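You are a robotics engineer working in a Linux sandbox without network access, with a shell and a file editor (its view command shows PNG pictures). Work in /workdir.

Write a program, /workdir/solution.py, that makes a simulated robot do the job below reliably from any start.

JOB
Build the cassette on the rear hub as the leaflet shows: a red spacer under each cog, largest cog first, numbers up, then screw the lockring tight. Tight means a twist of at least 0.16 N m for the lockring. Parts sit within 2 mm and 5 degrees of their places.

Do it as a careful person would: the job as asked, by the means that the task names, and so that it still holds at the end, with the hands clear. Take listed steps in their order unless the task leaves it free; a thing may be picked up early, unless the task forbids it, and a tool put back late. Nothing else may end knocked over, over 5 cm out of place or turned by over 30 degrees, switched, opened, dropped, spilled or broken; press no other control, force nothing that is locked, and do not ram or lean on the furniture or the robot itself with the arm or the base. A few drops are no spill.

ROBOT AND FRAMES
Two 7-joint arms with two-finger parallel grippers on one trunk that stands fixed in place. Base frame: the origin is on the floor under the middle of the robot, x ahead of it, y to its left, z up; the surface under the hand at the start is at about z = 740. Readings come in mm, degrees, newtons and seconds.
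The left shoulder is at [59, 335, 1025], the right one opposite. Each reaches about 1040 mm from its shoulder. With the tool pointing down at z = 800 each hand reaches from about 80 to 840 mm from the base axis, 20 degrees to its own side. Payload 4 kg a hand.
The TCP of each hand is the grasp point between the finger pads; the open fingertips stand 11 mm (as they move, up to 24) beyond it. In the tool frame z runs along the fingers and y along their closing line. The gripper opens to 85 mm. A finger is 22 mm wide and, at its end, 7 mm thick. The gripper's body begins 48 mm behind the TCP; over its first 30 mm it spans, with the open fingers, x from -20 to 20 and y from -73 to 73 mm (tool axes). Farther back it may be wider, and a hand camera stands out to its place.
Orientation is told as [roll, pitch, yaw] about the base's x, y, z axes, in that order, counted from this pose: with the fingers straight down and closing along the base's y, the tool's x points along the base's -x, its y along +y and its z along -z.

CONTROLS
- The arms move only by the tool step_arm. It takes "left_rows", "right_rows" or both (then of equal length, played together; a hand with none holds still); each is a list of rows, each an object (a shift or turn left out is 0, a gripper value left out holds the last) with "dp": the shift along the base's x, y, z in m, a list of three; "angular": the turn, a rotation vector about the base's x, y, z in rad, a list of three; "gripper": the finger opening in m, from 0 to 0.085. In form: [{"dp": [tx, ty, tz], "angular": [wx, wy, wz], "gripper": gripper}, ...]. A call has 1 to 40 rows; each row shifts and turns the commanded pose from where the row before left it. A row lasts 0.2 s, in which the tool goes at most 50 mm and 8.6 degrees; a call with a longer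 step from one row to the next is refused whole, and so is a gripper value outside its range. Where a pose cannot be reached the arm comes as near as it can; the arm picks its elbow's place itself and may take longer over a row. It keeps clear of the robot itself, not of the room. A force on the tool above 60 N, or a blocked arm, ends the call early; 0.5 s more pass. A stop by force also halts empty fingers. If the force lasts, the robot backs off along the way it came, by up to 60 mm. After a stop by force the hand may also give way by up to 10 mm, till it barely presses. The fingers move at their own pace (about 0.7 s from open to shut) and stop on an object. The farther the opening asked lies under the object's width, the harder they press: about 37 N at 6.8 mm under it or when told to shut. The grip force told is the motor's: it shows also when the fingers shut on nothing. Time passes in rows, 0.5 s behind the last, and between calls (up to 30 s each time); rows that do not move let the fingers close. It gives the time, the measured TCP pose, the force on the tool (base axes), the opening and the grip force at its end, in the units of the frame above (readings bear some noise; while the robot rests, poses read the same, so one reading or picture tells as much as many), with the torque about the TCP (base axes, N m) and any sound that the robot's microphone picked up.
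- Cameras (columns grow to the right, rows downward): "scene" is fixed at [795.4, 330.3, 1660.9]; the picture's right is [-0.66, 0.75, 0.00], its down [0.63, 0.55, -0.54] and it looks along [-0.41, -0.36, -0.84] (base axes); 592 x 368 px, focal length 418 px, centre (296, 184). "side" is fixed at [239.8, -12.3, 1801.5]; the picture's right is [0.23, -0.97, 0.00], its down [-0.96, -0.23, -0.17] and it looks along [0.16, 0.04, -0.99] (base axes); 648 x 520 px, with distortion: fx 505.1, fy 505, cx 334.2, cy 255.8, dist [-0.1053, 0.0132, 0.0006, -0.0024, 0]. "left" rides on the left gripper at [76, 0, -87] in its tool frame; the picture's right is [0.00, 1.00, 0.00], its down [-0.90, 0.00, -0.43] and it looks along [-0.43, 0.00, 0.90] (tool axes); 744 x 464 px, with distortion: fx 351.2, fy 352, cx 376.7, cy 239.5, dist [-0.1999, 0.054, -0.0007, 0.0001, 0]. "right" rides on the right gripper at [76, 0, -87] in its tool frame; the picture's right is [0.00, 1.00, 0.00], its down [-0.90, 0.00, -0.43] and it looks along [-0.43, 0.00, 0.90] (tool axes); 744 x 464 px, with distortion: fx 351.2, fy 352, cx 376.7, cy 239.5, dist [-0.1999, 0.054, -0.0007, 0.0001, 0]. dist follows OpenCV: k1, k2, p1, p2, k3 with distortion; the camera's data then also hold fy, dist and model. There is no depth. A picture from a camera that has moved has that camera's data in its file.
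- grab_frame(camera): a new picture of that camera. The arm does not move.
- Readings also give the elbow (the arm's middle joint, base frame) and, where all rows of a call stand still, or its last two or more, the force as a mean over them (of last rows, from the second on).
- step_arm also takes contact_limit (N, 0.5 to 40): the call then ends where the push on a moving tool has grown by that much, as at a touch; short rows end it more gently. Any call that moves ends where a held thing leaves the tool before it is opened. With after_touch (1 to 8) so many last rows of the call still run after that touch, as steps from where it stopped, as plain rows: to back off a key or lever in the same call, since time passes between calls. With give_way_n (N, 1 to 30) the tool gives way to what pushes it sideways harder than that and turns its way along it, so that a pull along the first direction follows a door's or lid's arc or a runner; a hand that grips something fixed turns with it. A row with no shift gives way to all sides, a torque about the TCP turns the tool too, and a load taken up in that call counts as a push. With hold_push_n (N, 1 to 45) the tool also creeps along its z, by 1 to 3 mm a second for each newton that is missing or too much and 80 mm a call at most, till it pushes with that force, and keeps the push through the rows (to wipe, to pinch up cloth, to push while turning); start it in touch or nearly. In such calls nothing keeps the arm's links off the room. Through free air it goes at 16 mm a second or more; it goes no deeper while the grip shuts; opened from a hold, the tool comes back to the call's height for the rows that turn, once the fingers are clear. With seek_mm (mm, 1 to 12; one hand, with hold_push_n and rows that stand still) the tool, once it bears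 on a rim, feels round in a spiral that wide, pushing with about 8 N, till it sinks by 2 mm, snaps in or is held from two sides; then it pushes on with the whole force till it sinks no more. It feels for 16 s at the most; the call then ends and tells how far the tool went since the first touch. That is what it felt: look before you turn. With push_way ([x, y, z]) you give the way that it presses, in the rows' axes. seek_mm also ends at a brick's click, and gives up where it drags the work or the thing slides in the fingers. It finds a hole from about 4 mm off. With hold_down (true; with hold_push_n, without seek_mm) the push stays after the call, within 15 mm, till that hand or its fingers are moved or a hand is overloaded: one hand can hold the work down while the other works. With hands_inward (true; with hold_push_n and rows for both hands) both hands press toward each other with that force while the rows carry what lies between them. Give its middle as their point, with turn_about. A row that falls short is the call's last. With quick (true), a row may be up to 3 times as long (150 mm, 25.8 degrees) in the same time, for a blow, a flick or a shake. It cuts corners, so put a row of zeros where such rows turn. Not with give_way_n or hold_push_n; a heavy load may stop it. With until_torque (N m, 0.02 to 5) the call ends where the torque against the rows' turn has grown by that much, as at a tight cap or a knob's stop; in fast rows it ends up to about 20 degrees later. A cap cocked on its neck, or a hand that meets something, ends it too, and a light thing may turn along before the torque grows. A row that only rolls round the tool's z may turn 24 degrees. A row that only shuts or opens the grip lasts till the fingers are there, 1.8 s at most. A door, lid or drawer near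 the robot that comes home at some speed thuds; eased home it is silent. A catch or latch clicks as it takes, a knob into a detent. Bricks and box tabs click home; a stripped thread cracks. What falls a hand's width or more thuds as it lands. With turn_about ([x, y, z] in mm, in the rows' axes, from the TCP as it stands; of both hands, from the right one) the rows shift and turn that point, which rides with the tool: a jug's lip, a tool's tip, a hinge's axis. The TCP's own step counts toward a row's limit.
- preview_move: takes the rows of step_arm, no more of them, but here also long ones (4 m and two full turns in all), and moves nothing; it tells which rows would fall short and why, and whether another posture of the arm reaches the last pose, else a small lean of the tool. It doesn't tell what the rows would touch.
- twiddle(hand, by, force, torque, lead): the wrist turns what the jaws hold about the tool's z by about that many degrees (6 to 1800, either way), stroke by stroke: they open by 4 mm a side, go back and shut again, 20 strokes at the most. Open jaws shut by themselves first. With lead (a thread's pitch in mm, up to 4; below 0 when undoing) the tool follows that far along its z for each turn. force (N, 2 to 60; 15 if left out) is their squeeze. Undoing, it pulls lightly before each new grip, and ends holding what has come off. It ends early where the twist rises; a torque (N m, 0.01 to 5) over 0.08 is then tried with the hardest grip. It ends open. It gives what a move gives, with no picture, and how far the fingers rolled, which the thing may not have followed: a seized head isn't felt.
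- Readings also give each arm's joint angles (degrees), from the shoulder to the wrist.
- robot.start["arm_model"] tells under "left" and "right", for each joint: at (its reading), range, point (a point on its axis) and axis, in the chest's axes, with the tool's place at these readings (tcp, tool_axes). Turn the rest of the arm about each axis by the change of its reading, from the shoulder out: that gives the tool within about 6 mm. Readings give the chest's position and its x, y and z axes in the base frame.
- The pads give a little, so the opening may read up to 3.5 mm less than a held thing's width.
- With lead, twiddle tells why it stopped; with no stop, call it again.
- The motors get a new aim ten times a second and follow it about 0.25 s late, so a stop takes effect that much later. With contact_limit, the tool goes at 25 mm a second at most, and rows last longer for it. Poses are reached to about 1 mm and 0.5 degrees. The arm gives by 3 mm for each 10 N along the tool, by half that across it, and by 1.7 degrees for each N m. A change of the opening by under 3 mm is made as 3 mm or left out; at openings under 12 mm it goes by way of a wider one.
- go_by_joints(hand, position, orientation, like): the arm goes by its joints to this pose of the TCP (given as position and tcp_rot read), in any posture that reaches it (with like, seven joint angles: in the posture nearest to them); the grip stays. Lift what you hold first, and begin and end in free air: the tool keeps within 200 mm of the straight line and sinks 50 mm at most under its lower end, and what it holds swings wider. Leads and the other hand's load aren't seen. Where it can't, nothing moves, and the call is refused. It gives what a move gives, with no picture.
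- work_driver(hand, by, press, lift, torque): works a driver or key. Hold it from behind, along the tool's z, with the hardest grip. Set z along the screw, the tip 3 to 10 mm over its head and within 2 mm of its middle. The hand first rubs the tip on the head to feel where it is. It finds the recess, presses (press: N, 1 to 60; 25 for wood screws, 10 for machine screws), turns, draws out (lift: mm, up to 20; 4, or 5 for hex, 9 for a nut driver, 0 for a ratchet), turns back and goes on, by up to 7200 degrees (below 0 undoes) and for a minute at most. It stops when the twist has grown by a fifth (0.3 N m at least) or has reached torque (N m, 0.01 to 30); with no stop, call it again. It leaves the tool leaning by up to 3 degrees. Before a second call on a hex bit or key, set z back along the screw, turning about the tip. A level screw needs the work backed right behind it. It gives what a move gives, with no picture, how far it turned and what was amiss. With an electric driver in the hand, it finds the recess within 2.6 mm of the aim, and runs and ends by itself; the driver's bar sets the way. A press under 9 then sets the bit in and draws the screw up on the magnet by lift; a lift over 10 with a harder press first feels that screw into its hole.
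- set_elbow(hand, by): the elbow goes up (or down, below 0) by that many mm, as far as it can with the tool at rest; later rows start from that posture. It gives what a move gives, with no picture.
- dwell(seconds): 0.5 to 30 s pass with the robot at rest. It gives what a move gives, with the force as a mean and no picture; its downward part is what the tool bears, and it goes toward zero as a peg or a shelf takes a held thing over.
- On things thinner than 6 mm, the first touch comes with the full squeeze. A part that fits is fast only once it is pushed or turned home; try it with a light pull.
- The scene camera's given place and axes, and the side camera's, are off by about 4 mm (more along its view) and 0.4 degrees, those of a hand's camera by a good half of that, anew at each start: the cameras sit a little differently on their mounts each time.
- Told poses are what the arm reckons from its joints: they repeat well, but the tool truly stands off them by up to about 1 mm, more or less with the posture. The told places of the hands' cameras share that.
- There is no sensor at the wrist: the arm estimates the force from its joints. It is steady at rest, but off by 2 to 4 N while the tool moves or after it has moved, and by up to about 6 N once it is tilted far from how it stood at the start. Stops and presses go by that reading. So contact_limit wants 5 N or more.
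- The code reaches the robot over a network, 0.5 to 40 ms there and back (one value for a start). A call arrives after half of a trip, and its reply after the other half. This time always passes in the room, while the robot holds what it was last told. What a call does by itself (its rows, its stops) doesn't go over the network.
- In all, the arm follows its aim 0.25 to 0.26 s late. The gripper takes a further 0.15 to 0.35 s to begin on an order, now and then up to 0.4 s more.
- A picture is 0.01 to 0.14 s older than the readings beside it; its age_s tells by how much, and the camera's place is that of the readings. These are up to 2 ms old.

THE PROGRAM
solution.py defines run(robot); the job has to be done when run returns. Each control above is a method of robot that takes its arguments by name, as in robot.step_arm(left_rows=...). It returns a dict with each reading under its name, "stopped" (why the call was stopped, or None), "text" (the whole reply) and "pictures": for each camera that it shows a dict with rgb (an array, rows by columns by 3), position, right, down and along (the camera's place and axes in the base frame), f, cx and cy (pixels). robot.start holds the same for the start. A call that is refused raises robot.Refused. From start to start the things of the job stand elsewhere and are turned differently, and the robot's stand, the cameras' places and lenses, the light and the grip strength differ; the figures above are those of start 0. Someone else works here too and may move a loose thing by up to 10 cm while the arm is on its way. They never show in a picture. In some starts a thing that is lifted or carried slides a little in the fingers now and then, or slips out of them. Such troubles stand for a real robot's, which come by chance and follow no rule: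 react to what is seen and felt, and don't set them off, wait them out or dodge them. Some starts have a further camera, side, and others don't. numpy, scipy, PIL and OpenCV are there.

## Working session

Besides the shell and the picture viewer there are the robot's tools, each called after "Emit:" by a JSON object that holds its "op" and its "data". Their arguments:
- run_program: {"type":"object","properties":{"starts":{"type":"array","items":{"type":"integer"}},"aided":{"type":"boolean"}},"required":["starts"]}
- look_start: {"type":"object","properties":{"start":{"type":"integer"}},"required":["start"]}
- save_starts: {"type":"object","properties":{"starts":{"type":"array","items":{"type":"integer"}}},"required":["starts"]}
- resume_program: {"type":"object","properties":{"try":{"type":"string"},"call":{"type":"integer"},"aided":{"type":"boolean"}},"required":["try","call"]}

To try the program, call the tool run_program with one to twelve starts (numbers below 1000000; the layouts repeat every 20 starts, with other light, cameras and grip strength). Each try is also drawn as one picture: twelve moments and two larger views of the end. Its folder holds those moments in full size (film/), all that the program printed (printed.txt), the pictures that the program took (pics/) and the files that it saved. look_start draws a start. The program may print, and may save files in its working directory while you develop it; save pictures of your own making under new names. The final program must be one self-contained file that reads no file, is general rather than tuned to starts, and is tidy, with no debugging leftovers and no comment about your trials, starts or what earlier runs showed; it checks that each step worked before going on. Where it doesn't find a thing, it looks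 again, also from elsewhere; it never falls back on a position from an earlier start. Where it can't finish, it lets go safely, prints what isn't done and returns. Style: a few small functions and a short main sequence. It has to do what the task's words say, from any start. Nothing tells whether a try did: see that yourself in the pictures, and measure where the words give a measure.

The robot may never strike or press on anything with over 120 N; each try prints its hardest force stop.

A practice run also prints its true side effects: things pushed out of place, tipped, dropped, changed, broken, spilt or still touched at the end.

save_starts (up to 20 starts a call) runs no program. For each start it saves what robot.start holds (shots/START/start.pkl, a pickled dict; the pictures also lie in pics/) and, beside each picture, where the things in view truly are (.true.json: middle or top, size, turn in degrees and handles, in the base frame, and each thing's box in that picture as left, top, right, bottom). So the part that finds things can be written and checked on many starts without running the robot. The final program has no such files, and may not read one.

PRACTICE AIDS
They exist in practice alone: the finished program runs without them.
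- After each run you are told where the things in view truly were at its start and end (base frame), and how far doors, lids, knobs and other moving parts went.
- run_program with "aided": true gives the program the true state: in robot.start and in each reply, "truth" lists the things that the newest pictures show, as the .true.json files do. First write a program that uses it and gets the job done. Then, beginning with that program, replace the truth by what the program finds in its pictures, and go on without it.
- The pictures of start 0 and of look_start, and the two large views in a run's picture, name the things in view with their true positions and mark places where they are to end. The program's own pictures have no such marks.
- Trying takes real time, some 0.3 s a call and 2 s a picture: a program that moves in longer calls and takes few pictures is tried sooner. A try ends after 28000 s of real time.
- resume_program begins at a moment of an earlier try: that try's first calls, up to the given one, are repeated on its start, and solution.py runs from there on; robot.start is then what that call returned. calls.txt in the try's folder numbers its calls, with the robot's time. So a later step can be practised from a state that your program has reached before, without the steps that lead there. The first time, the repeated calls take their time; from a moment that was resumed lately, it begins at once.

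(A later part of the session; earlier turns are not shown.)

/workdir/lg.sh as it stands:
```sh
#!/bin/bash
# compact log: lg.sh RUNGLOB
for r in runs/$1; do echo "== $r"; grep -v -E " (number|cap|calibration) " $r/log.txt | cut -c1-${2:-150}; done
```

```bash
cd /workdir && ./lg.sh '054_start316' 220 | grep -v -E " (depth|aim|down|seated|seen) " | grep -A70 "13T cog: DROPPED" | tail -75; cat dv.py crop.py mkres.py
```

```text
  783 p96 ## 13T cog: DROPPED at [ -63. -103.   45.]
  789 p98 found 13T cog [550.8, -74.0, 749.7]/[0.1, 0.1, 0.3] 0.92
  789 p98 plan 13T cog across left [546.8, -77.7, 766.4]/[0.1, -20.0, 41.8] cost 15.12 room 5.6
  796 p100 examine 13T cog [551.5, -74.7, 745.4]/[0.0, 0.0, 0.6] 0.89 [0.9889610409736633, 0.8024143576622009] TRUE thirteen- [551.0, -74.0, 745.0] -7.0 180
  796 p100 plan 13T cog by corners left [547.1, -76.4, 766.6]/[-0.0, 30.0, -158.6] cost 25.71 room 0.13
  812 p100 picked [547.5, -77.3, 770.1]/[0.3, 29.9, -158.3] 46.0 [-0.9, -0.6, 1.1]
  814 p100 ## 13T cog: the grasp missed
  824 p102 found 13T cog [560.6, -73.7, 749.5]/[0.0, 0.3, -10.2] 0.92
  824 p102 plan 13T cog across left [557.9, -78.4, 766.5]/[0.3, -19.9, 59.0] cost 16.01 room 8.42
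  832 p104 examine 13T cog [561.5, -74.8, 745.7]/[0.0, -0.0, -10.1] 0.97 [0.9782494902610779, 0.9608848094940186] TRUE thirteen- [562.0, -74.0, 745.0] -17.0 180
  832 p104 plan 13T cog by corners left [557.8, -77.7, 766.6]/[0.0, -30.0, 38.4] cost 26.4 room 1.9
  845 p104 picked [558.6, -79.4, 769.4]/[-0.3, -30.3, 38.6] 46.0 [-0.9, -0.6, 2.6]
  846 p104 ## 13T cog: the grasp missed
  853 p106 found 13T cog [561.6, -71.6, 750.4]/[0.3, 0.3, 15.3] 0.93
  856 p106 plan 13T cog across right [559.9, -76.8, 766.6]/[0.4, -20.0, 70.5] cost 15.56 room 5.79
  866 p108 examine 13T cog [562.0, -71.9, 746.4]/[0.0, 0.0, -12.8] 1.0 [1.0, 0.9895594716072083] TRUE thirteen- [563.0, -73.0, 745.0] -20.0 180
  866 p108 plan 13T cog by corners right [562.5, -69.8, 766.8]/[0.0, -30.0, 77.2] cost 22.8 room 7.96
  877 p108 picked [562.6, -70.0, 766.5]/[-0.0, -30.2, 77.0] 56.4 [-0.3, -1.1, 3.4]
  881 p109 load [-0.5, -1.1, -0.5]/[-0.1, 0.5, -3.1] 0.97
  882 p109 ## 13T cog: it slipped out of the fingers
  897 p111 found 13T cog [478.1, -136.5, 750.2]/[0.6, -0.4, 23.1] 0.82
  900 p111 plan 13T cog across right [478.1, -136.7, 763.8]/[0.0, 0.7, -101.5] cost 4.65 room 6.01
  905 p113 examine 13T cog [477.4, -137.3, 746.2]/[0.0, -0.0, -5.2] 0.98 [0.9827999472618103, 0.9740886688232422] TRUE thirteen- [478.0, -138.0, 745.0] 99.0 0
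  905 p113 plan 13T cog by corners right [482.0, -137.2, 766.7]/[0.0, 30.0, 1.8] cost 22.59 room 0.52
  919 p113 picked [482.5, -137.2, 766.6]/[0.0, 29.9, 1.7] 55.5 [0.1, -1.8, 4.2]
  920 p113 ## 13T cog: it slipped out of the fingers
  930 p115 found 13T cog [475.3, -139.9, 749.9]/[0.3, 0.2, -7.9] 0.83
  934 p115 plan 13T cog across right [475.3, -139.9, 763.9]/[-0.2, 0.3, -91.0] cost 4.63 room 4.36
  938 p117 examine 13T cog [474.4, -140.3, 746.6]/[0.0, 0.0, -8.4] 0.99 [1.0, 0.9634657502174377] TRUE thirteen- [475.0, -141.0, 745.0] 96.0 0
  938 p117 plan 13T cog by corners right [475.1, -135.6, 767.0]/[0.0, 30.0, 81.6] cost 22.41 room 2.58
  952 p117 picked [476.3, -132.9, 774.0]/[0.0, 30.1, 81.5] 64.3 [-0.2, 0.6, 3.0]
  954 p117 ## 13T cog: the grasp missed
  970 p119 found 13T cog [475.7, -140.1, 750.0]/[0.3, 0.0, -7.9] 0.83
  973 p119 plan 13T cog across right [475.7, -140.1, 763.8]/[0.0, 0.3, -91.0] cost 4.55 room 4.53
  978 p121 examine 13T cog [474.5, -140.0, 746.7]/[0.0, -0.0, 19.3] 0.99 [1.0, 0.977128267288208] TRUE thirteen- [475.0, -141.0, 745.0] 96.0 0
  978 p121 plan 13T cog by corners right [474.8, -142.3, 767.1]/[0.0, -30.0, -84.5] cost 23.3 room 1.51
  987 p121 picked [475.0, -138.6, 777.1]/[0.2, -30.1, -84.5] 64.3 [-1.6, 0.6, 2.6]
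  988 p121 ## 13T cog: the grasp missed
  999 p123 found 13T cog [475.2, -139.9, 750.1]/[0.2, 0.2, -7.9] 0.83
 1002 p123 plan 13T cog across right [475.3, -140.0, 763.8]/[-0.1, 0.2, -91.0] cost 4.56 room 4.39
 1006 p125 examine 13T cog [474.6, -140.1, 746.5]/[0.0, -0.0, 19.3] 1.0 [1.0, 0.9845155477523804] TRUE thirteen- [475.0, -141.0, 745.0] 96.0 0
 1006 p125 plan 13T cog by corners right [472.5, -139.5, 766.9]/[0.0, 30.0, -15.3] cost 24.01 room -0.03
 1020 p125 picked [473.1, -139.1, 766.4]/[0.0, 29.8, -15.3] 56.8 [-0.3, 1.0, 3.8]
 1021 p125 ## 13T cog: it slipped out of the fingers
 1030 p127 found 13T cog [475.6, -136.4, 749.9]/[0.5, -0.2, 19.0] 0.82
 1033 p127 plan 13T cog across right [475.5, -136.5, 763.8]/[-0.1, 0.5, -105.6] cost 4.77 room 6.53
 1038 p129 examine 13T cog [474.9, -136.6, 746.9]/[0.0, 0.0, -9.1] 0.97 [0.9925487041473389, 0.9381417632102966] TRUE thirteen- [475.0, -137.0, 745.0] 95.0 0
 1038 p129 plan 13T cog by corners right [477.7, -132.9, 767.4]/[0.0, 30.0, 53.2] cost 23.88 room 1.72
 1055 p129 picked [479.0, -131.5, 769.8]/[0.2, 30.0, 53.2] 40.8 [-1.3, 1.0, 11.6]
 1057 p129 ## 13T cog: the grasp missed
 1074 p131 found 13T cog [475.4, -137.9, 750.3]/[0.2, -0.0, 17.1] 0.83
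 1078 p131 plan 13T cog across right [475.4, -137.9, 763.8]/[-0.1, 0.2, -93.6] cost 4.55 room 3.95
 1082 p133 examine 13T cog [474.8, -138.5, 746.2]/[-0.0, -0.0, -11.0] 0.98 [0.9861470460891724, 0.9716166257858276] TRUE thirteen- [475.0, -139.0, 745.0] 93.0 0
 1082 p133 plan 13T cog by corners right [475.6, -133.9, 766.6]/[-0.0, 30.0, 79.0] cost 24.81 room 2.02
 1099 p133 picked [476.7, -133.5, 769.4]/[0.2, 30.1, 78.9] 46.4 [0.4, 0.2, 5.7]
 1101 p133 ## 13T cog: the grasp missed
 1117 p135 found 13T cog [472.5, -138.4, 750.8]/[0.5, 0.5, -10.5] 0.83
 1120 p135 plan 13T cog across right [472.6, -138.5, 764.1]/[-0.4, 0.5, -93.6] cost 4.47 room 4.73
 1126 p137 examine 13T cog [471.7, -139.4, 746.4]/[0.0, 0.0, -10.9] 0.99 [0.9974319338798523, 0.9705249667167664] TRUE thirteen- [472.0, -140.0, 745.0] 93.0 0
 1126 p137 plan 13T cog by corners right [469.6, -138.7, 766.8]/[-0.0, -30.0, 162.1] cost 24.77 room 1.12
 1139 p137 picked [469.7, -139.1, 766.6]/[-0.1, -29.6, 162.3] 56.4 [0.1, -0.7, 4.4]
 1140 p137 ## 13T cog: it slipped out of the fingers
 1237 p150 ## Not done, as not found: 13T cog: 13T cog, spacer 8, 12T cog, lockring, tightening.
import sys,glob,pickle,time,json,re
exec(''.join(open(f).read() for f in sorted(glob.glob('src/[a-z]_*.py'))))
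np.set_printoptions(precision=2,suppress=True,linewidth=170)
def note(*a): pass
def desc(T): return '%s/%s'%(np.round(T[:3,3],2),np.round(Rotation.from_matrix(T[:3,:3]).as_euler('xyz',degrees=True),1))
class Run:
    def __init__(s,name):
        s.d=glob.glob('runs/'+name)[0]; s.files=[f for f in sorted(glob.glob(s.d+'/pics/*.png'),key=lambda f:int(f.split('/')[-1].split('_')[0])) if not f.split('/')[-1].startswith('000_')]
        s.log=open(s.d+'/log.txt').read().split('\n'); s.mount={}; s.hub={}
        for l in s.log:
            if ' calibration ' in l:
                v=np.array(json.loads(l[l.index('['):l.index(']')+1])); side=s.side(int(l.split()[1][1:])); s.mount[side]=shift(*v[3:6])@turn('xyz',v[6:]); s.hub[side]=shift(*v[:3])
    def side(s,n): return s.files[n-1].split('_')[-1][:-4]
    def shot(s,n):
        f=s.files[n-1]; j=json.load(open(f[:-4]+'.json')); j={k:np.array(v) if isinstance(v,list) else v for k,v in j.items()}; j['rgb']=cv2.imread(f)[:,:,::-1].copy(); return j
    def pic(s,n):
        p=Picture(s.shot(n),s.mount.get(s.side(n),np.eye(4))); p.shot=s.shot(n); return p
def draw(pic,part,pose,size=300,zoom=.65):
    _,_,pts,_,_=edge_steps(pic,part,pose[None],1)
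    uv=pic.pixels(pts[0]); c=(uv.max(0)+uv.min(0))/2; h=(uv.max(0)-uv.min(0)).max()*zoom; s=size/2/h
    M=np.array([[s,0,size/2-c[0]*s],[0,s,size/2-c[1]*s]])
    im=cv2.warpAffine((255*(pic.shot['rgb']/255)**.7).astype(np.uint8)[:,:,::-1].copy(),M,(size,size),flags=cv2.INTER_CUBIC)
    for q in (uv-c)*s+size/2: cv2.circle(im,tuple(np.round(q*8).astype(int)),8,(255,0,255),-1,cv2.LINE_AA,3)
    return im
def sheet(ims,f,cols=5):
    ims=list(ims)
    while len(ims)%cols: ims.append(ims[0]*0)
    cv2.imwrite(f,np.vstack([np.hstack(ims[i:i+cols]) for i in range(0,len(ims),cols)]))
def offsets_at(p,part,pose,reach=1.2):
    steps,off,*_=edge_steps(p,part,pose[None],reach); sh=np.maximum(steps[0],1e-4)**3
    return sh@off/sh.sum(-1),steps[0].max(-1)
XY={21:(570,186),19:(635,90),17:(635,-88),16:(568,-190),15:(458,198),14:(462,103),13:(462,-103),12:(458,-198)}
# crop.py RUN n n n ... [-h half] : crops round the hub's top
exec(open('dv.py').read())
R=Run(sys.argv[1]); ims=[]
for n in map(int,sys.argv[2:]):
    p=R.pic(n); hub=R.hub[R.side(n)][:3,3]+[0,0,-6]; c=p.pixels(hub); h=45*p.focal[0]/np.linalg.norm(hub-p.pose[:3,3]); s=200/h
    im=cv2.warpAffine((255*(p.shot['rgb']/255)**.7).astype(np.uint8)[:,:,::-1].copy(),np.array([[s,0,200-c[0]*s],[0,s,200-c[1]*s]]),(400,400),flags=cv2.INTER_CUBIC)
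    cv2.putText(im,'p%d'%n,(5,20),0,.7,(0,255,255),2); ims.append(im)
sheet(ims,'v/a.png',4)
# usage: mkres.py RUN x.py  -> solution.py whose _run gets a Bench calibrated as in RUN
import sys,subprocess
exec(open('dv.py').read())
R=Run(sys.argv[1]+'*')
t='''
def resumed(robot):
    robot.start=dict(robot.start); robot.start['arm_model']={s:{'point':[0,[59,335*g,0]]} for s,g in (('left',1),('right',-1))}
    bench=Bench(robot)
    for h in bench.hands: h.hub=np.array(%r[h.side]); h.mount_error=np.array(%r[h.side])
    return bench
'''%({k:v.round(5).tolist() for k,v in R.hub.items()},{k:v.round(6).tolist() for k,v in R.mount.items()})
open('tail.py','w').write(open('dev.py').read()+t+open(sys.argv[2]).read()); subprocess.call(['./build.sh','tail.py'])
```

```bash
cd /workdir && for f in x1.py x2.py x3.py x4.py x5.py xx.py; do echo "=== $f"; cat $f | head -60; done; ls runs | sed -n 1,200p | tr '\n' ' '
```

```text
=== x1.py
def lay(bench, part, x, y):
    hand = bench.hand; goal = shift(x, y, 746) @ np.linalg.inv(hand.load)
    goal = hand.upright(goal[:3, 3] * [0, 0, 1] + [x, y, 0], 180 - 140 * hand.sign); goal[:2, 3] -= (goal @ hand.load)[:2, 3] - [x, y]
    hand.travel(shift(z=30) @ goal); hand.feel(goal, 2); hand.load = None; hand.grip(hand.reading('finger_gap') + 12); hand.rise(); part.pose = None
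def _run(robot):
    bench = Bench(robot); find_hub(bench); take_stock(bench)
    part = bench.loose[5]
    pick(bench, part)
    turn_over(bench, part); note('keyed', part.keyed)
    lay(bench, part, 548, 92 * bench.hand.sign)
    survey(bench); fetch(bench, part); note('keyed', part.keyed); set_down(bench, part); examine(bench, part)
    part = bench.loose[1]; examine(bench, part); hand = bench.hand
    tool = part.pose @ turn('z', 360 / 21) @ shift(28) @ TOOL_DOWN @ shift(z=5 - finger_reach(82))
    hand.travel(tool @ shift(z=-30), 85); hand.feel(tool); hand.grip(60); note('gap', hand.reading('finger_gap')); hand.load = np.linalg.inv(hand.pose) @ part.pose; hand.rise()
    lay(bench, part, 548, -95)
    survey(bench); fetch(bench, part); note('keyed', part.keyed); set_down(bench, part); examine(bench, part)
=== x2.py

def peek(bench, hand, label):
    hand.travel(hand.hub @ shift(z=45) @ TOOL_DOWN, WIDE_OPEN); hand.look()
    builtins.print('%5.0f' % CLOCK[0], label, [(t['centre'], t['yaw']) for t in TRUTH if 'lock' in t['name']])
def steps(hand, n, **k):
    tw = []
    for _ in range(n):
        hand.play([{'angular': [0, 0, -np.radians(1.5)], **k}] * 2); tw.append(hand.reading('ft_torque')[2])
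    return '%.2f %s grip %.0f' % (np.mean(tw[2:]), np.round(tw, 2).tolist(), hand.reading('grip_force'))
def _run(robot):
    bench = resumed(robot); hand = bench.upright_hand()
    peek(bench, hand, 'start')
    for deg in (1080, 200, 200, 200, 400):
        screw(hand, 4 if deg > 1000 else 2, deg); builtins.print(hand.reply['text'][:260].replace('\n', ' '))
        peek(bench, hand, 'after %d' % deg)
        surround(hand, 1.7); builtins.print(' open', steps(hand, 8))
        hand.grip(0); builtins.print(' shut', steps(hand, 12, gripper=0))
        hand.grip(55); builtins.print(' open', steps(hand, 8))
        peek(bench, hand, 'after test')
=== x3.py
def _run(robot):
    bench=resumed(robot); h=bench.hands[1]; part=cog(17); part.pose=shift(548.6,91.7,746)@turn('z',-18.2)
    h.move(shift(z=25)@h.pose,85); h=bench.use(bench.hands[0]); R=part.radius
    relocate(h,part,746,130)
    tool=part.pose@turn('z',150)@shift(z=-1.8+finger_reach(14))@TOOL_DOWN
    h.travel(shift(z=30)@tool,0); shut(h,0); h.feel(shift(z=-6)@tool,2,5); say(h,'inside'); shut(h,6); say(h,' o6');raw(h,[{'dp':[0,0,-.001]}]); shut(h,30); say(h,' open'); lift(h)
    shut(h,0); h.move(shift(z=40)@h.pose)
    for lean,off in ((30,1),(45,0),(15,2),(30,2.5)):
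        relocate(h,part,746,130)
        spins=[(k+.5)*180/17 for k in range(34)]
        yaw0=np.degrees(np.arctan2(part.pose[1,0],part.pose[0,0]))
        spin=min(spins,key=lambda s:abs((s+yaw0-130+180)%360-180))
        tips=apply(turn('z',-spin),np.array([[R*np.sin(a),-R*np.cos(a),0] for a in (np.arange(17)+.5)*2*np.pi/17]))
        x=tips[np.argmax(tips[:,1]),0]; builtins.print('lean',lean,'tips',x,tips[np.argmin(tips[:,1]),0])
        w=72.9; face=part.pose@turn('z',spin)@shift(x,0,-1.8)
        tool=face@turn('y',lean)@TOOL_DOWN
        side=11 if apply(tool,np.array([[11,0,0]]))[0,2]<tool[2,3] else -11
        tool=tool@shift(-side,0,-finger_reach(w))
        inward=(tool[:3,0]*-np.sign(side))*[1,1,0]; inward/=np.linalg.norm(inward)
        tool=shift(*(-off*inward))@tool
        h.travel(shift(z=30)@tool,78); h.grip(78); h.feel(shift(z=4)@tool,2,5); h.feel(shift(z=-6)@tool,1,5); builtins.print('   goal',describe(tool[:3,3])); say(h,'touch'); shut(h,62); say(h,' shut'); lift(h); shut(h,85); h.move(shift(z=30)@h.pose)
    relocate(h,part,746,130)
=== x4.py
exec_src = None
def tq(hand): return hand.reading('ft_torque')[2]
def series(hand, tool, grip, tag):
    hand.travel(tool @ shift(z=-15), 55); hand.feel(tool, 2); hand.grip(grip)
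    a = tq(hand); tw = []
    for _ in range(8):
        hand.play([{'angular': [0, 0, -np.radians(1.5)]}] * 2); tw.append(tq(hand))
    hand.play([{}] * 5); b = tq(hand); hand.reply = hand.robot.dwell(seconds=2); c = tq(hand)
    gf = hand.reading('grip_force')
    hand.grip(55); builtins.print(tag, 'before', a, tw, 'mean %.2f' % np.mean(tw[2:]), 'still', b, c, 'open', tq(hand), 'grip', gf)
def until(hand, tool, grip, lim):
    hand.travel(tool @ shift(z=-15), 55); hand.feel(tool, 2); hand.grip(grip); y = hand.reading('tcp_rot')[2]
    hand.play([{'angular': [0, 0, -np.radians(1.5)]}] * 20, until_torque=lim)
    builtins.print('  until', lim, 'turned %.1f' % (y - hand.reading('tcp_rot')[2]), tq(hand), (hand.reply['stopped'] or '')[:80]); hand.grip(55)
def tw(hand, tool, by, torque):
    hand.travel(tool @ shift(z=-15), 55); hand.feel(tool, 2); z = hand.pose[2, 3]; t = CLOCK[0]
    hand.reply = hand.robot.twiddle(hand=hand.side, by=by, force=30, torque=torque, lead=1.0)
    builtins.print('twiddle z %.1f -> %.1f, %.0f s' % (z, hand.pose[2, 3], CLOCK[0] - t), hand.reply['text'][:260].replace('\n', ' | '))
def _run(robot):
    bench = resumed(robot); hand = bench.hands[0] if bench.hands[0].pose[1, 3] < 150 else bench.hands[1]
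    tool = hand.down_at(hand.hub[:3, 3] + UP * (SPLINE_TOP + .3 + finger_reach(40)), 180)
    series(hand, tool, 55, 'open')
    tw(hand, tool, 540, .35)
    series(hand, tool, 28, 'loose')
    for lim in (.1, .15, .25): until(hand, tool, 28, lim)
    for k in range(4):
        tw(hand, tool, 540, .35)
        if hand.reply['stopped']: break
    series(hand, tool, 28, 'tight'); series(hand, tool, 55, 'open')
    for lim in (.2, .3, .4): until(hand, tool, 28, lim)
    tw(hand, tool, 200, .8)
    series(hand, tool, 0, 'tight'); press_top(hand, 28, 6)
=== x5.py
def tq(hand): return hand.reading('ft_torque')[2]
def truth(hand, tag):
    hand.look(); t = {t['name']: t for t in TRUTH}
    r, c = t.get('lockring'), t.get('twelve-tooth cog')
    builtins.print(tag, 'ring', r and r['yaw'], '12T', c and c['yaw'])
def series(hand, tips, grip, n=14, step=1.5, **k):
    tool = hand.down_at(hand.hub[:3, 3] + UP * (tips + finger_reach(40)), 200)
    hand.travel(tool @ shift(z=-10), 55); hand.feel(tool, 2); hand.grip(grip); z0 = hand.pose[2, 3]; tw = []; zs = []; fz = []
    for _ in range(n):
        hand.play([{'angular': [0, 0, -np.radians(step)]}] * 2, **k); tw.append(tq(hand)); zs.append(hand.pose[2, 3]); fz.append(hand.reading('contact_force')[2])
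    base = hand.hub[2, 3] + finger_reach(40)
    tag = 'tips %.1f (%.1f..%.1f) fz %.1f gap %.1f: mean %.2f sd %.2f %s' % (tips, z0 - base, zs[-1] - base, np.mean(fz), hand.reading('finger_gap'), np.mean(tw[2:]), np.std(tw[2:]), np.round(np.array(tw) * 100).astype(int))
    hand.grip(55); truth(hand, tag)
def _run(robot):
    bench = resumed(robot); hand = bench.hand = bench.hands[0] if bench.hands[0].pose[1, 3] < 150 else bench.hands[1]
    tool = hand.down_at(hand.hub[:3, 3] + UP * (SPLINE_TOP + 2 + finger_reach(40)), 180)
    for by in (700, 600):
        hand.travel(tool @ shift(z=-10), 55); hand.feel(tool, 2)
        hand.reply = robot.twiddle(hand=hand.side, by=by, force=60, torque=.35, lead=1.0); truth(hand, 'tw%d' % by)
    series(hand, -4, 55); series(hand, -4, 0); series(hand, -5, 0)
    series(hand, -3, 0, 14, 4)
    for tips in (-3, -4, -4.7, -5.4): series(hand, tips, 0)
    series(hand, -4, 55)
    above = hand.hub @ shift(z=finger_reach(24) + 1) @ turn('z', 30) @ TOOL_DOWN
    hand.travel(above @ shift(z=-10), 24); hand.grip(24); hand.feel(above @ shift(z=5), 1, 6); tw = []
    for _ in range(12):
        hand.play([{'angular': [0, 0, -np.radians(1.5)]}] * 2, hold_push_n=35); tw.append(tq(hand))
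    builtins.print('pushing', hand.reading('contact_force'), np.mean(tw[2:]), tw); hand.move(above @ shift(z=-20)); truth(hand, 'end')
=== xx.py
def say(h,tag): builtins.print(tag,describe(h.pose[:3,3]),h.reading('contact_force'),h.reading('finger_gap'),h.reading('grip_force'),(h.reply['stopped'] or '')[-25:])
def raw(h,rows,**k):
    h.reply=h.robot.step_arm(**{h.side+'_rows':rows},**k); return h.reply['stopped']
def shut(h,g):
    for k in range(3):
        if not raw(h,[{'gripper':g/1000},{},{}]): return
def relocate(h,part,z,yaw):
    h.travel(shift(*part.pose[:2,3],z+75)@turn('z',yaw)@TOOL_DOWN@shift(12),85); pic=h.look()
    spots=ring_spots(pic,part,np.r_[part.pose[:2,3],z],25,2)
    T,m=fit([pic],part,[shift(*s)@heading(part.pose[:,0])@sp for s in spots for sp in part.spins],(8,8,.01,.01,.01))
    part.pose=T; builtins.print('  at',describe(T),round(m,2))
def lift(h):
    for dz,n in ((1,4),(3,4),(3,4)):
        st=raw(h,[{'dp':[0,0,dz/1000]}]*n); say(h,'   up')
        if st: return False
    ok=h.reading('grip_force')>8
    if ok:
        h.look(); raw(h,[{'dp':[0,0,-.002]}]*14,contact_limit=5)
    return ok
def _run(robot):
    bench=resumed(robot); h=bench.hands[1]; part=cog(17); part.pose=shift(548.6,91.7,746)@turn('z',-18.2)
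    h.move(shift(z=25)@h.pose,85); h=bench.use(bench.hands[0]); R=part.radius
    relocate(h,part,746,130)
    tool=part.pose@turn('z',150)@shift(z=-1.8+finger_reach(14))@TOOL_DOWN
    h.travel(shift(z=30)@tool,0); shut(h,0); h.feel(shift(z=-6)@tool,2,5); say(h,'inside'); shut(h,6); say(h,' o6');raw(h,[{'dp':[0,0,-.001]}]); shut(h,30); say(h,' open'); lift(h)
    shut(h,0); h.move(shift(z=40)@h.pose)
    for lean,off in ((30,1),(45,0),(15,2),(30,2.5)):
        relocate(h,part,746,130)
        spins=[(k+.5)*180/17 for k in range(34)]
        yaw0=np.degrees(np.arctan2(part.pose[1,0],part.pose[0,0]))
        spin=min(spins,key=lambda s:abs((s+yaw0-130+180)%360-180))
        tips=apply(turn('z',-spin),np.array([[R*np.sin(a),-R*np.cos(a),0] for a in (np.arange(17)+.5)*2*np.pi/17]))
        x=tips[np.argmax(tips[:,1]),0]; builtins.print('lean',lean,'tips',x,tips[np.argmin(tips[:,1]),0])
        w=72.9; face=part.pose@turn('z',spin)@shift(x,0,-1.8)
        tool=face@turn('y',lean)@TOOL_DOWN
        side=11 if apply(tool,np.array([[11,0,0]]))[0,2]<tool[2,3] else -11
        tool=tool@shift(-side,0,-finger_reach(w))
        inward=(tool[:3,0]*-np.sign(side))*[1,1,0]; inward/=np.linalg.norm(inward)
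        tool=shift(*(-off*inward))@tool
        h.travel(shift(z=30)@tool,78); h.grip(78); h.feel(shift(z=4)@tool,2,5); h.feel(shift(z=-6)@tool,1,5); builtins.print('   goal',describe(tool[:3,3])); say(h,'touch'); shut(h,62); say(h,' shut'); lift(h); shut(h,85); h.move(shift(z=30)@h.pose)
    relocate(h,part,746,130)
002_start0 003_start0 004_start0 005_start0 006_start0 007_start0 008_start0 009_start0 010_start0 011_start0 012_start0 013_start0 014_start0 015_start0 016_start0 017_start0 018_start0 019_start20 019_start40 019_start60 020_start40 021_start40 022_start40 023_start40 024_start40 025_start40 026_start40 027_start40 028_start40 029_start40 030_start40 031_start40 032_start40 033_start40 034_start40 035_start40 036_start40 037_start40 038_start40 039_start101 039_start102 039_start113 039_start114 040_start40 041_start113 042_start121 042_start122 042_start131 042_start134 043_start134 044_start134 045_start134 046_start134 047_start0 047_start151 047_start60 048_start0 048_start151 048_start60 049_start202 049_start203 049_start204 049_start206 049_start207 049_start208 049_start210 049_start213 049_start216 049_start217 050_start206 050_start208 051_start202 051_start205 051_start206 051_start208 051_start211 051_start212 051_start214 051_start218 051_start219 051_start221 052_start202 053_start202 054_start300 054_start302 054_start304 054_start307 054_start308 054_start310 054_start311 054_start316 
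```

```bash
cd /workdir && grep -h "slipped out\|left the tool" runs/0[2-5][0-9]_*/log.txt /dev/null -H | grep -v "^runs/054" | cut -c1-170 | head -60
```

```text
runs/039_start101/log.txt:  550 p75 ## spacer 8: it slipped out of the fingers
runs/039_start101/log.txt:  821 p111 ## lockring: it slipped out of the fingers
runs/039_start114/log.txt:  131 p19 ## Not done: it slipped out of the fingers
runs/042_start131/log.txt:  673 p77 ## spacer 7: it slipped out of the fingers
runs/048_start0/log.txt:  614 p74 ## spacer 8: it slipped out of the fingers
runs/051_start219/log.txt:  209 p28 ## 21T cog: it slipped out of the fingers
runs/051_start219/log.txt:  240 p32 ## 21T cog: it slipped out of the fingers
runs/051_start219/log.txt:  415 p49 ## 21T cog: it slipped out of the fingers
```

```bash
cd /workdir && for r in 039_start101 039_start114 042_start131 048_start0 051_start219; do echo "== $r"; grep -v -E " (number|cap|calibration|found) " runs/$r/log.txt | grep -B4 -A5 "slipped out" | cut -c1-190; done; for r in 024 025 026 027 028 029 030 031 032 033 034 035 036 037 038; do echo "-- $r"; head -c 1500 runs/${r}_*/printed.txt | cut -c1-170 | grep -i -E "lean|shut|up|open|inside" | head -5; done 2>/dev/null | head -40
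```

```text
== 039_start101
  534 p73 plan spacer 8 right [423.6, -159.4, 772.9]/[-1.0, -0.6, -19.9] cost 3.75 room 3.61
  537 p75 examine spacer 8 [422.3, -156.7, 758.0]/[0.1, 0.3, -0.1] 1.0 [1.0, 1.0]
  537 p75 plan spacer 8 right [422.3, -156.7, 775.4]/[-0.0, -0.0, -60.1] cost 4.28 room 3.18
  547 p75 picked [422.8, -156.7, 775.6]/[0.0, -0.0, -59.9] 41.2 [0.3, -0.2, 2.5]
  550 p75 ## spacer 8: it slipped out of the fingers
  553 p76 seated [-0.0, -0.0, -1.0]/[-0.2, 0.1, -0.0] 0.04
  601 p84 plan spacer 8 right [419.0, -243.8, 766.8]/[-0.0, 0.3, -120.0] cost 10.45 room 44.05
  608 p86 examine spacer 8 [417.4, -244.7, 744.3]/[-0.3, 0.3, -0.0] 1.0 [1.0, 1.0]
  608 p86 plan spacer 8 right [417.4, -244.7, 766.8]/[0.0, -0.0, -100.0] cost 16.43 room 47.75
  618 p86 picked [418.6, -244.8, 762.3]/[0.0, -0.0, -100.1] 41.2 [-0.9, 0.1, 3.6]
--
  803 p109 ## on the hub: 12T cog
  806 p109 plan lockring left [656.9, 62.3, 771.5]/[0.0, 30.6, 79.7] cost 10.67 room 1.06
  810 p111 examine lockring [657.5, 53.9, 755.5]/[-6.7, 0.2, 5.2] 0.76 [0.8298885822296143, 0.6870071887969971]
  810 p111 plan lockring left [660.3, 62.0, 771.3]/[-3.5, 25.9, 63.8] cost 10.33 room 0.98
  821 p111 ## lockring: it slipped out of the fingers
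  826 p112 seated [0.2, -0.1, -2.6]/[0.8, 9.0, 0.9] 0.27
  839 p115 plan lockring right [659.7, 41.9, 772.4]/[-0.5, 30.1, -80.5] cost 10.85 room 0.99
  844 p117 examine lockring [659.3, 47.8, 758.2]/[6.2, -0.6, 0.6] 0.53 [0.599180281162262, 0.47275516390800476]
  844 p117 ## lockring: it is not where it was seen
  849 p118 seated [0.2, -0.3, -1.8]/[-0.2, 8.7, 1.3] 0.27
== 039_start114
  112 p18 depth 2.34 [-3.7, 1.0, 8.0]
  113 p18 down 3.04 [0.4, 0.0, -6.4]/[-0.1, -0.2, -0.1]
  117 p19 seated [0.0, 0.0, 1.5]/[0.1, -0.2, -0.0] 0.05
  127 p19 pressed -36.2 [1.7, -0.3, 9.6]
  131 p19 ## Not done: it slipped out of the fingers
== 042_start131
  660 p76 aim [1.3, 0.4, 0.3]/[0.2, -0.7, 0.1]
  662 p76 depth -4.21 [-0.4, 0.4, 2.2]
  662 p77 load [0.2, 0.4, 0.5]/[0.6, 1.3, -8.8] 0.96
  662 p77 seen -4.71 [1.6, 1.0, 1.3]/[1.0, 0.7, -8.7]
  673 p77 ## spacer 7: it slipped out of the fingers
  676 p78 seated [0.0, 0.0, 0.0]/[1.7, 0.4, -0.0] 0.08
  681 p79 plan spacer 7 across left [432.6, -92.6, 900.9]/[-2.9, 6.5, 29.4] cost 14.43 room -2.12
  684 p81 examine spacer 7 [431.9, -93.4, 888.9]/[-12.3, 13.7, -0.4] 0.92 [0.9003583788871765, 0.9380807876586914]
  684 p81 plan spacer 7 across left [431.2, -93.9, 901.9]/[-0.3, -1.7, 41.1] cost 7.77 room 0.43
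  692 p81 picked [431.5, -93.4, 902.2]/[-0.8, -1.7, 40.9] 40.7 [-0.3, -1.5, 1.1]
== 048_start0
  599 p72 plan spacer 8 across left [373.2, -0.8, 771.6]/[-0.2, 0.0, -20.0] cost 3.38 room 3.61
  603 p74 examine spacer 8 [373.3, 0.4, 757.7]/[-0.0, 0.0, 0.4] 1.0 [0.9846040606498718, 0.9969742894172668]
  603 p74 plan spacer 8 across left [373.3, 0.4, 773.6]/[-0.0, 0.0, -19.6] cost 3.95 room 2.34
  610 p74 picked [372.9, 0.6, 774.2]/[0.2, -0.1, -19.9] 40.8 [-1.6, -0.1, 0.7]
  614 p74 ## spacer 8: it slipped out of the fingers
  616 p75 seated [0.0, -0.0, 0.4]/[-0.1, -0.1, 0.0] 0.03
  621 p76 plan spacer 8 across right [431.0, -4.8, 770.7]/[-1.9, -17.2, 24.8] cost 4.47 room 3.33
  627 p78 examine spacer 8 [435.7, -2.2, 757.1]/[6.7, -18.6, -3.2] 0.98 [1.0, 0.9587932229042053]
  627 p78 plan spacer 8 across right [430.5, -3.8, 772.1]/[-0.3, -19.7, 17.9] cost 4.61 room 3.1
  634 p78 picked [430.5, -4.0, 772.5]/[-0.4, -19.7, 18.3] 40.8 [0.7, 1.3, 0.1]
== 051_start219
  195 p26 plan 21T cog pinched right [600.6, 32.0, 774.3]/[3.9, 23.9, -41.6] cost 16.17 room 5.0
  201 p28 examine 21T cog [623.3, 55.4, 753.1]/[-2.2, -7.4, -0.3] 0.94 [0.9995068907737732, 0.8709074854850769]
  201 p28 plan 21T cog pinched right [601.2, 32.3, 773.8]/[3.7, 23.0, -41.7] cost 15.74 room 4.45
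  208 p28 picked [601.5, 32.6, 773.9]/[3.5, 22.8, -41.6] 25.9 [-1.0, 0.0, 3.6]
  209 p28 ## 21T cog: it slipped out of the fingers
  213 p29 seated None 0.17
  222 p30 plan 21T cog pinched right [603.8, 37.2, 775.2]/[0.4, -21.8, 127.8] cost 18.45 room 1.5
  232 p32 examine 21T cog [628.3, 54.7, 752.3]/[-1.5, -7.4, -8.5] 0.95 [0.9947856664657593, 0.9058837294578552]
  232 p32 plan 21T cog pinched right [603.1, 34.6, 772.7]/[-4.3, -23.5, 130.5] cost 16.86 room 1.94
  239 p32 picked [603.1, 34.5, 773.7]/[-4.7, -23.5, 131.1] 26.4 [-2.1, 1.4, 2.9]
  240 p32 ## 21T cog: it slipped out of the fingers
  249 p33 seated None 0.19
  260 p34 plan 21T cog pinched right [606.6, 38.5, 774.2]/[3.0, 23.4, -53.2] cost 19.39 room 0.48
  267 p36 examine 21T cog [633.3, 56.7, 753.1]/[-2.6, -7.0, -11.5] 0.92 [0.977754533290863, 0.8583929538726807]
  267 p36 plan 21T cog pinched right [607.2, 38.5, 774.1]/[3.1, 23.0, -53.2] cost 19.4 room 0.04
  273 p36 picked [607.2, 38.7, 774.6]/[3.3, 22.9, -53.3] 16.3 [0.7, -0.6, 1.8]
--
  401 p47 plan 21T cog pinched right [674.9, 59.4, 774.8]/[7.9, -13.3, -18.3] cost 14.18 room 5.72
  407 p49 examine 21T cog [679.8, 92.7, 755.8]/[14.2, 11.2, 11.7] 0.71 [0.5622826218605042, 0.858894407749176]
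  407 p49 plan 21T cog pinched right [674.1, 59.6, 773.7]/[7.9, -13.5, -18.4] cost 14.13 room 5.8
  414 p49 picked [674.2, 59.5, 774.2]/[8.1, -13.3, -18.5] 26.4 [-0.8, 0.4, 1.3]
  415 p49 ## 21T cog: it slipped out of the fingers
  418 p50 seated None 0.12
  469 p57 plan 21T cog pinched left [661.7, 79.5, 782.0]/[3.3, 10.5, 129.2] cost 15.38 room 4.14
  479 p59 examine 21T cog [681.1, 101.1, 759.8]/[10.6, 16.9, -7.4] 0.84 [0.8505828380584717, 0.8308393955230713]
  479 p59 plan 21T cog pinched left [661.7, 78.8, 783.9]/[4.0, 10.5, 129.5] cost 14.83 room 6.13
  486 p59 picked [661.8, 78.4, 784.4]/[4.0, 10.5, 129.7] 17.3 [-0.4, -0.9, 0.7]
-- 024
-- 025
-- 026
-- 027
-- 028
open 296.9 [523.5, 1.6, 877.1] [2.8, 0.5, 1.0] 83.2 None
up60 298.3 [518.6, 2.2, 930.5] [2.5, -0.3, 0.5] 83.2 None
-- 029
-- 030
tw 2 806.6 [526.5, 2.0, 919.1] [-0.9, -0.5, -35.9] [0.2, -0.5, -0.3] [0.08, 0.01, -0.01] 0.0 157.9 the jaws are shut, and hold nothing ['fingers rolled: 0.0']
-- 031
-- 032
    self.play([{'gripper': float(np.clip(opening, 0, WIDE_OPEN)) / 1000}, {}, {}])
-- 033
    self.play([{'gripper': float(np.clip(opening, 0, WIDE_OPEN)) / 1000}, {}, {}])
-- 034
up 167.7 [548.3, 94.4, 781.9] [-0.3, 0.0, -49.9] [1.9, -0.6, -0.5] [0.28, 0.11, -0.02] 60.1 0.1 None
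-- 035
  shut [548.7, 95.0, 764.2] [0.3, -0.3] [0.3, 0.0, 0.2] 63.4 0.7 stopped in row 3 (right hand): the held thing left
   up [548.6, 94.9, 784.1] [0.1, -0.3] [1.2, 0.2, -0.3] 62.0 0.2 
  shut [550.5, 94.7, 763.6] [0.2, -0.1] [3.8, 1.5, 5.2] 63.4 2.7 stopped in row 3 (right hand): the held thing left
   up [549.7, 93.6, 779.5] [0.3, -0.1] [2.7, -0.1, 1.2] 62.0 0.1 
  shut [550.0, 94.7, 761.2] [0.4, -0.2] [2.4, 0.6, 3.1] 70.0 0.2 stopped in row 3 (right hand): the held thing left
-- 036
shut 73.6 1.5 [547.2, 94.2, 759.1] [-1.3, -2.9, 3.4] 73.9 1.9 
   up [547.5, 93.9, 769.2] [1.5, -0.9, -0.9] 73.6 0.0 
shut 73.1 1.5 [548.3, 93.5, 759.5] [1.5, 0.1, 3.0] 73.6 0.2 
   up [548.1, 93.3, 770.2] [0.7, 0.8, 0.3] 73.3 0.0 
shut 72.6 1.5 [548.3, 93.4, 759.3] [2.5, -1.3, 3.7] 73.6 1.2 
-- 037
lean 30 [0.32, -0.38, -0.87] [0.56, -0.66, 0.5]
    h.travel(shift(z=30)@tool,78); h.grip(78); h.feel(shift(z=-6)@tool,2,5); p('touch'); shut(62); p(' shut'); lift(); shut(85); h.move(shift(z=30)@h.pose)
    self.move(backed_to(goal, self.hub[2, 3] + 45), opening)
-- 038
lean 30 [0.32, -0.38, -0.87] [0.56, -0.66, 0.5]
 shut [551.1, 90.1, 763.1]/[0.0, 30.0, 130.0] [-0.3, 1.7, 4.1] 72.9 37.1
   up [550.5, 90.0, 775.7]/[0.0, 29.9, 130.0] [1.5, 1.7, -0.8] 62.4 0.1
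lean 45 [0.48, -0.52, -0.71] [0.48, -0.52, 0.71]
 shut [547.3, 95.1, 766.7]/[0.5, 45.5, 133.3] [0.7, 0.6, 0.5] 62.4 0.0
```

```bash
cd /workdir && for r in 034 035 036; do echo "-- $r"; cat runs/${r}_*/printed.txt | cut -c1-170 | head -60; done; ls runs/033_start40; sed -n 70,90p runs/033_start40/calls.txt | cut -c1-200
```

```text
-- 034
start 157.1 [547.7, 94.0, 754.8] [0.1, 0.1, -49.9] [0.0, -1.3, 4.5] [-0.19, 0.03, 0.07] 85.1 0.3 None
79.5 158.5 [547.3, 94.0, 756.8] [0.0, 0.0, -49.9] [-1.1, -4.1, 8.0] [0.1, 0.05, 0.05] 80.5 3.6 None
76.3 159.7 [547.4, 93.7, 758.2] [0.0, 0.0, -49.9] [2.1, -1.1, 0.9] [0.16, 0.05, -0.01] 76.6 0.4 stopped in row 1 (right hand): the held thing left the tool; the commanded
73 161.3 [547.4, 94.3, 759.5] [0.0, 0.0, -49.8] [1.8, 0.0, 5.4] [-0.03, 0.14, 0.03] 72.9 3.3 None
69.8 162.9 [548.0, 94.6, 761.4] [-0.3, -0.1, -49.9] [2.2, 0.6, -1.0] [-0.05, 0.07, -0.08] 71.3 0.2 stopped in row 3 (right hand): the held thing left the tool; the comman
66 164.5 [548.2, 94.6, 762.9] [-0.3, -0.1, -49.9] [3.4, 0.5, 2.6] [0.04, 0.21, -0.12] 66.0 0.1 None
60 165.9 [548.7, 94.8, 764.4] [-0.2, -0.1, -49.9] [1.8, 0.3, 3.8] [-0.05, 0.13, -0.14] 60.4 0.4 None
up 167.7 [548.3, 94.4, 781.9] [-0.3, 0.0, -49.9] [1.9, -0.6, -0.5] [0.28, 0.11, -0.02] 60.1 0.1 None
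-- 035
A [548.2, 93.5, 757.9] [0.1, -0.1] [-0.1, -2.4, 6.0] 77.9 2.5 
  shut [548.7, 95.0, 764.2] [0.3, -0.3] [0.3, 0.0, 0.2] 63.4 0.7 stopped in row 3 (right hand): the held thing left
  again [548.8, 94.9, 764.3] [0.1, -0.3] [0.7, 0.0, 0.5] 62.0 0.0 
   up [548.6, 94.9, 784.1] [0.1, -0.3] [1.2, 0.2, -0.3] 62.0 0.2 
B [548.0, 93.2, 757.5] [0.0, -0.1] [-1.2, -2.5, 10.6] 77.9 4.2 
  shut [550.5, 94.7, 763.6] [0.2, -0.1] [3.8, 1.5, 5.2] 63.4 2.7 stopped in row 3 (right hand): the held thing left
  again [550.4, 94.7, 763.6] [0.2, -0.1] [3.1, 1.4, 5.5] 63.4 3.4 
   up [549.7, 93.6, 779.5] [0.3, -0.1] [2.7, -0.1, 1.2] 62.0 0.1 
C [546.8, 92.3, 757.7] [-0.2, -0.1] [-2.7, -1.8, 11.9] 78.9 6.3 
  shut [550.0, 94.7, 761.2] [0.4, -0.2] [2.4, 0.6, 3.1] 70.0 0.2 stopped in row 3 (right hand): the held thing left
  again [550.2, 94.8, 761.4] [0.4, -0.3] [2.6, 0.7, 3.1] 70.0 0.5 
   up [549.4, 94.1, 779.7] [0.5, -0.3] [1.2, -1.1, 0.0] 69.6 0.1 
D [548.1, 92.3, 758.0] [0.5, -0.3] [2.3, -0.2, 1.4] 77.2 0.1 
  shut [548.5, 92.7, 761.7] [0.1, -0.3] [-0.9, -1.7, 6.6] 70.0 2.8 
   up [548.4, 92.5, 777.9] [0.5, -0.3] [2.4, 0.7, 1.3] 69.3 0.1 
hold 10 [548.8, 94.2, 764.0] [0.3, 0.0] [0.7, -0.6, 10.0] 60.7 4.2 
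   up [547.6, 92.8, 764.7] [0.0, -0.1] [1.8, -0.8, 1.3] 63.7 0.0 stopped in row 3 (right hand): the held thing left
hold 25 [550.7, 96.2, 762.4] [-0.5, -0.3] [2.7, -0.3, 24.9] 65.3 20.9 
   up [550.7, 96.5, 763.9] [-1.1, 0.0] [1.7, -1.2, 0.9] 60.7 1.3 stopped in row 2 (right hand): the held thing left
-- 036
shut 73.6 1.5 [547.2, 94.2, 759.1] [-1.3, -2.9, 3.4] 73.9 1.9 
   up [547.5, 93.9, 769.2] [1.5, -0.9, -0.9] 73.6 0.0 
shut 73.1 1.5 [548.3, 93.5, 759.5] [1.5, 0.1, 3.0] 73.6 0.2 
   up [548.1, 93.3, 770.2] [0.7, 0.8, 0.3] 73.3 0.0 
shut 72.6 1.5 [548.3, 93.4, 759.3] [2.5, -1.3, 3.7] 73.6 1.2 
   up [547.6, 93.3, 769.5] [2.6, -0.7, 0.1] 73.3 0.1 
shut 72.1 1.5 [548.0, 93.3, 759.6] [1.4, 0.7, 1.8] 72.9 1.2 
   up [548.1, 93.6, 770.3] [1.6, -2.0, 0.6] 72.3 0.0 
shut 71.5 1.5 [548.1, 93.0, 760.9] [1.1, -0.6, 4.4] 71.6 2.2 
   up [547.8, 92.7, 769.6] [0.6, -0.3, -0.4] 71.3 0.0 
shut 72.6 3.5 [548.7, 93.0, 759.2] [1.7, 1.2, 5.0] 72.9 1.8 
   up [548.4, 92.8, 768.9] [0.7, 0.5, -0.5] 72.3 0.0 
shut 72.1 3.5 [548.7, 94.7, 761.5] [2.7, 0.2, 8.9] 70.3 5.9 
   up [548.2, 93.6, 766.3] [1.0, -1.9, 0.3] 72.3 0.1 stopped in row 6 (right hand): the held thing left
calls.txt
film
film.png
log.txt
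pics
printed.txt
solution.py
70 141.8 s grab_frame
71 146.0 s step_arm
72 146.0 s preview_move
73 149.2 s step_arm
74 149.2 s grab_frame
75 150.6 s step_arm
76 150.6 s grab_frame
77 151.1 s preview_move
78 152.0 s step_arm
79 154.7 s step_arm
80 157.1 s step_arm
81 159.7 s step_arm
```

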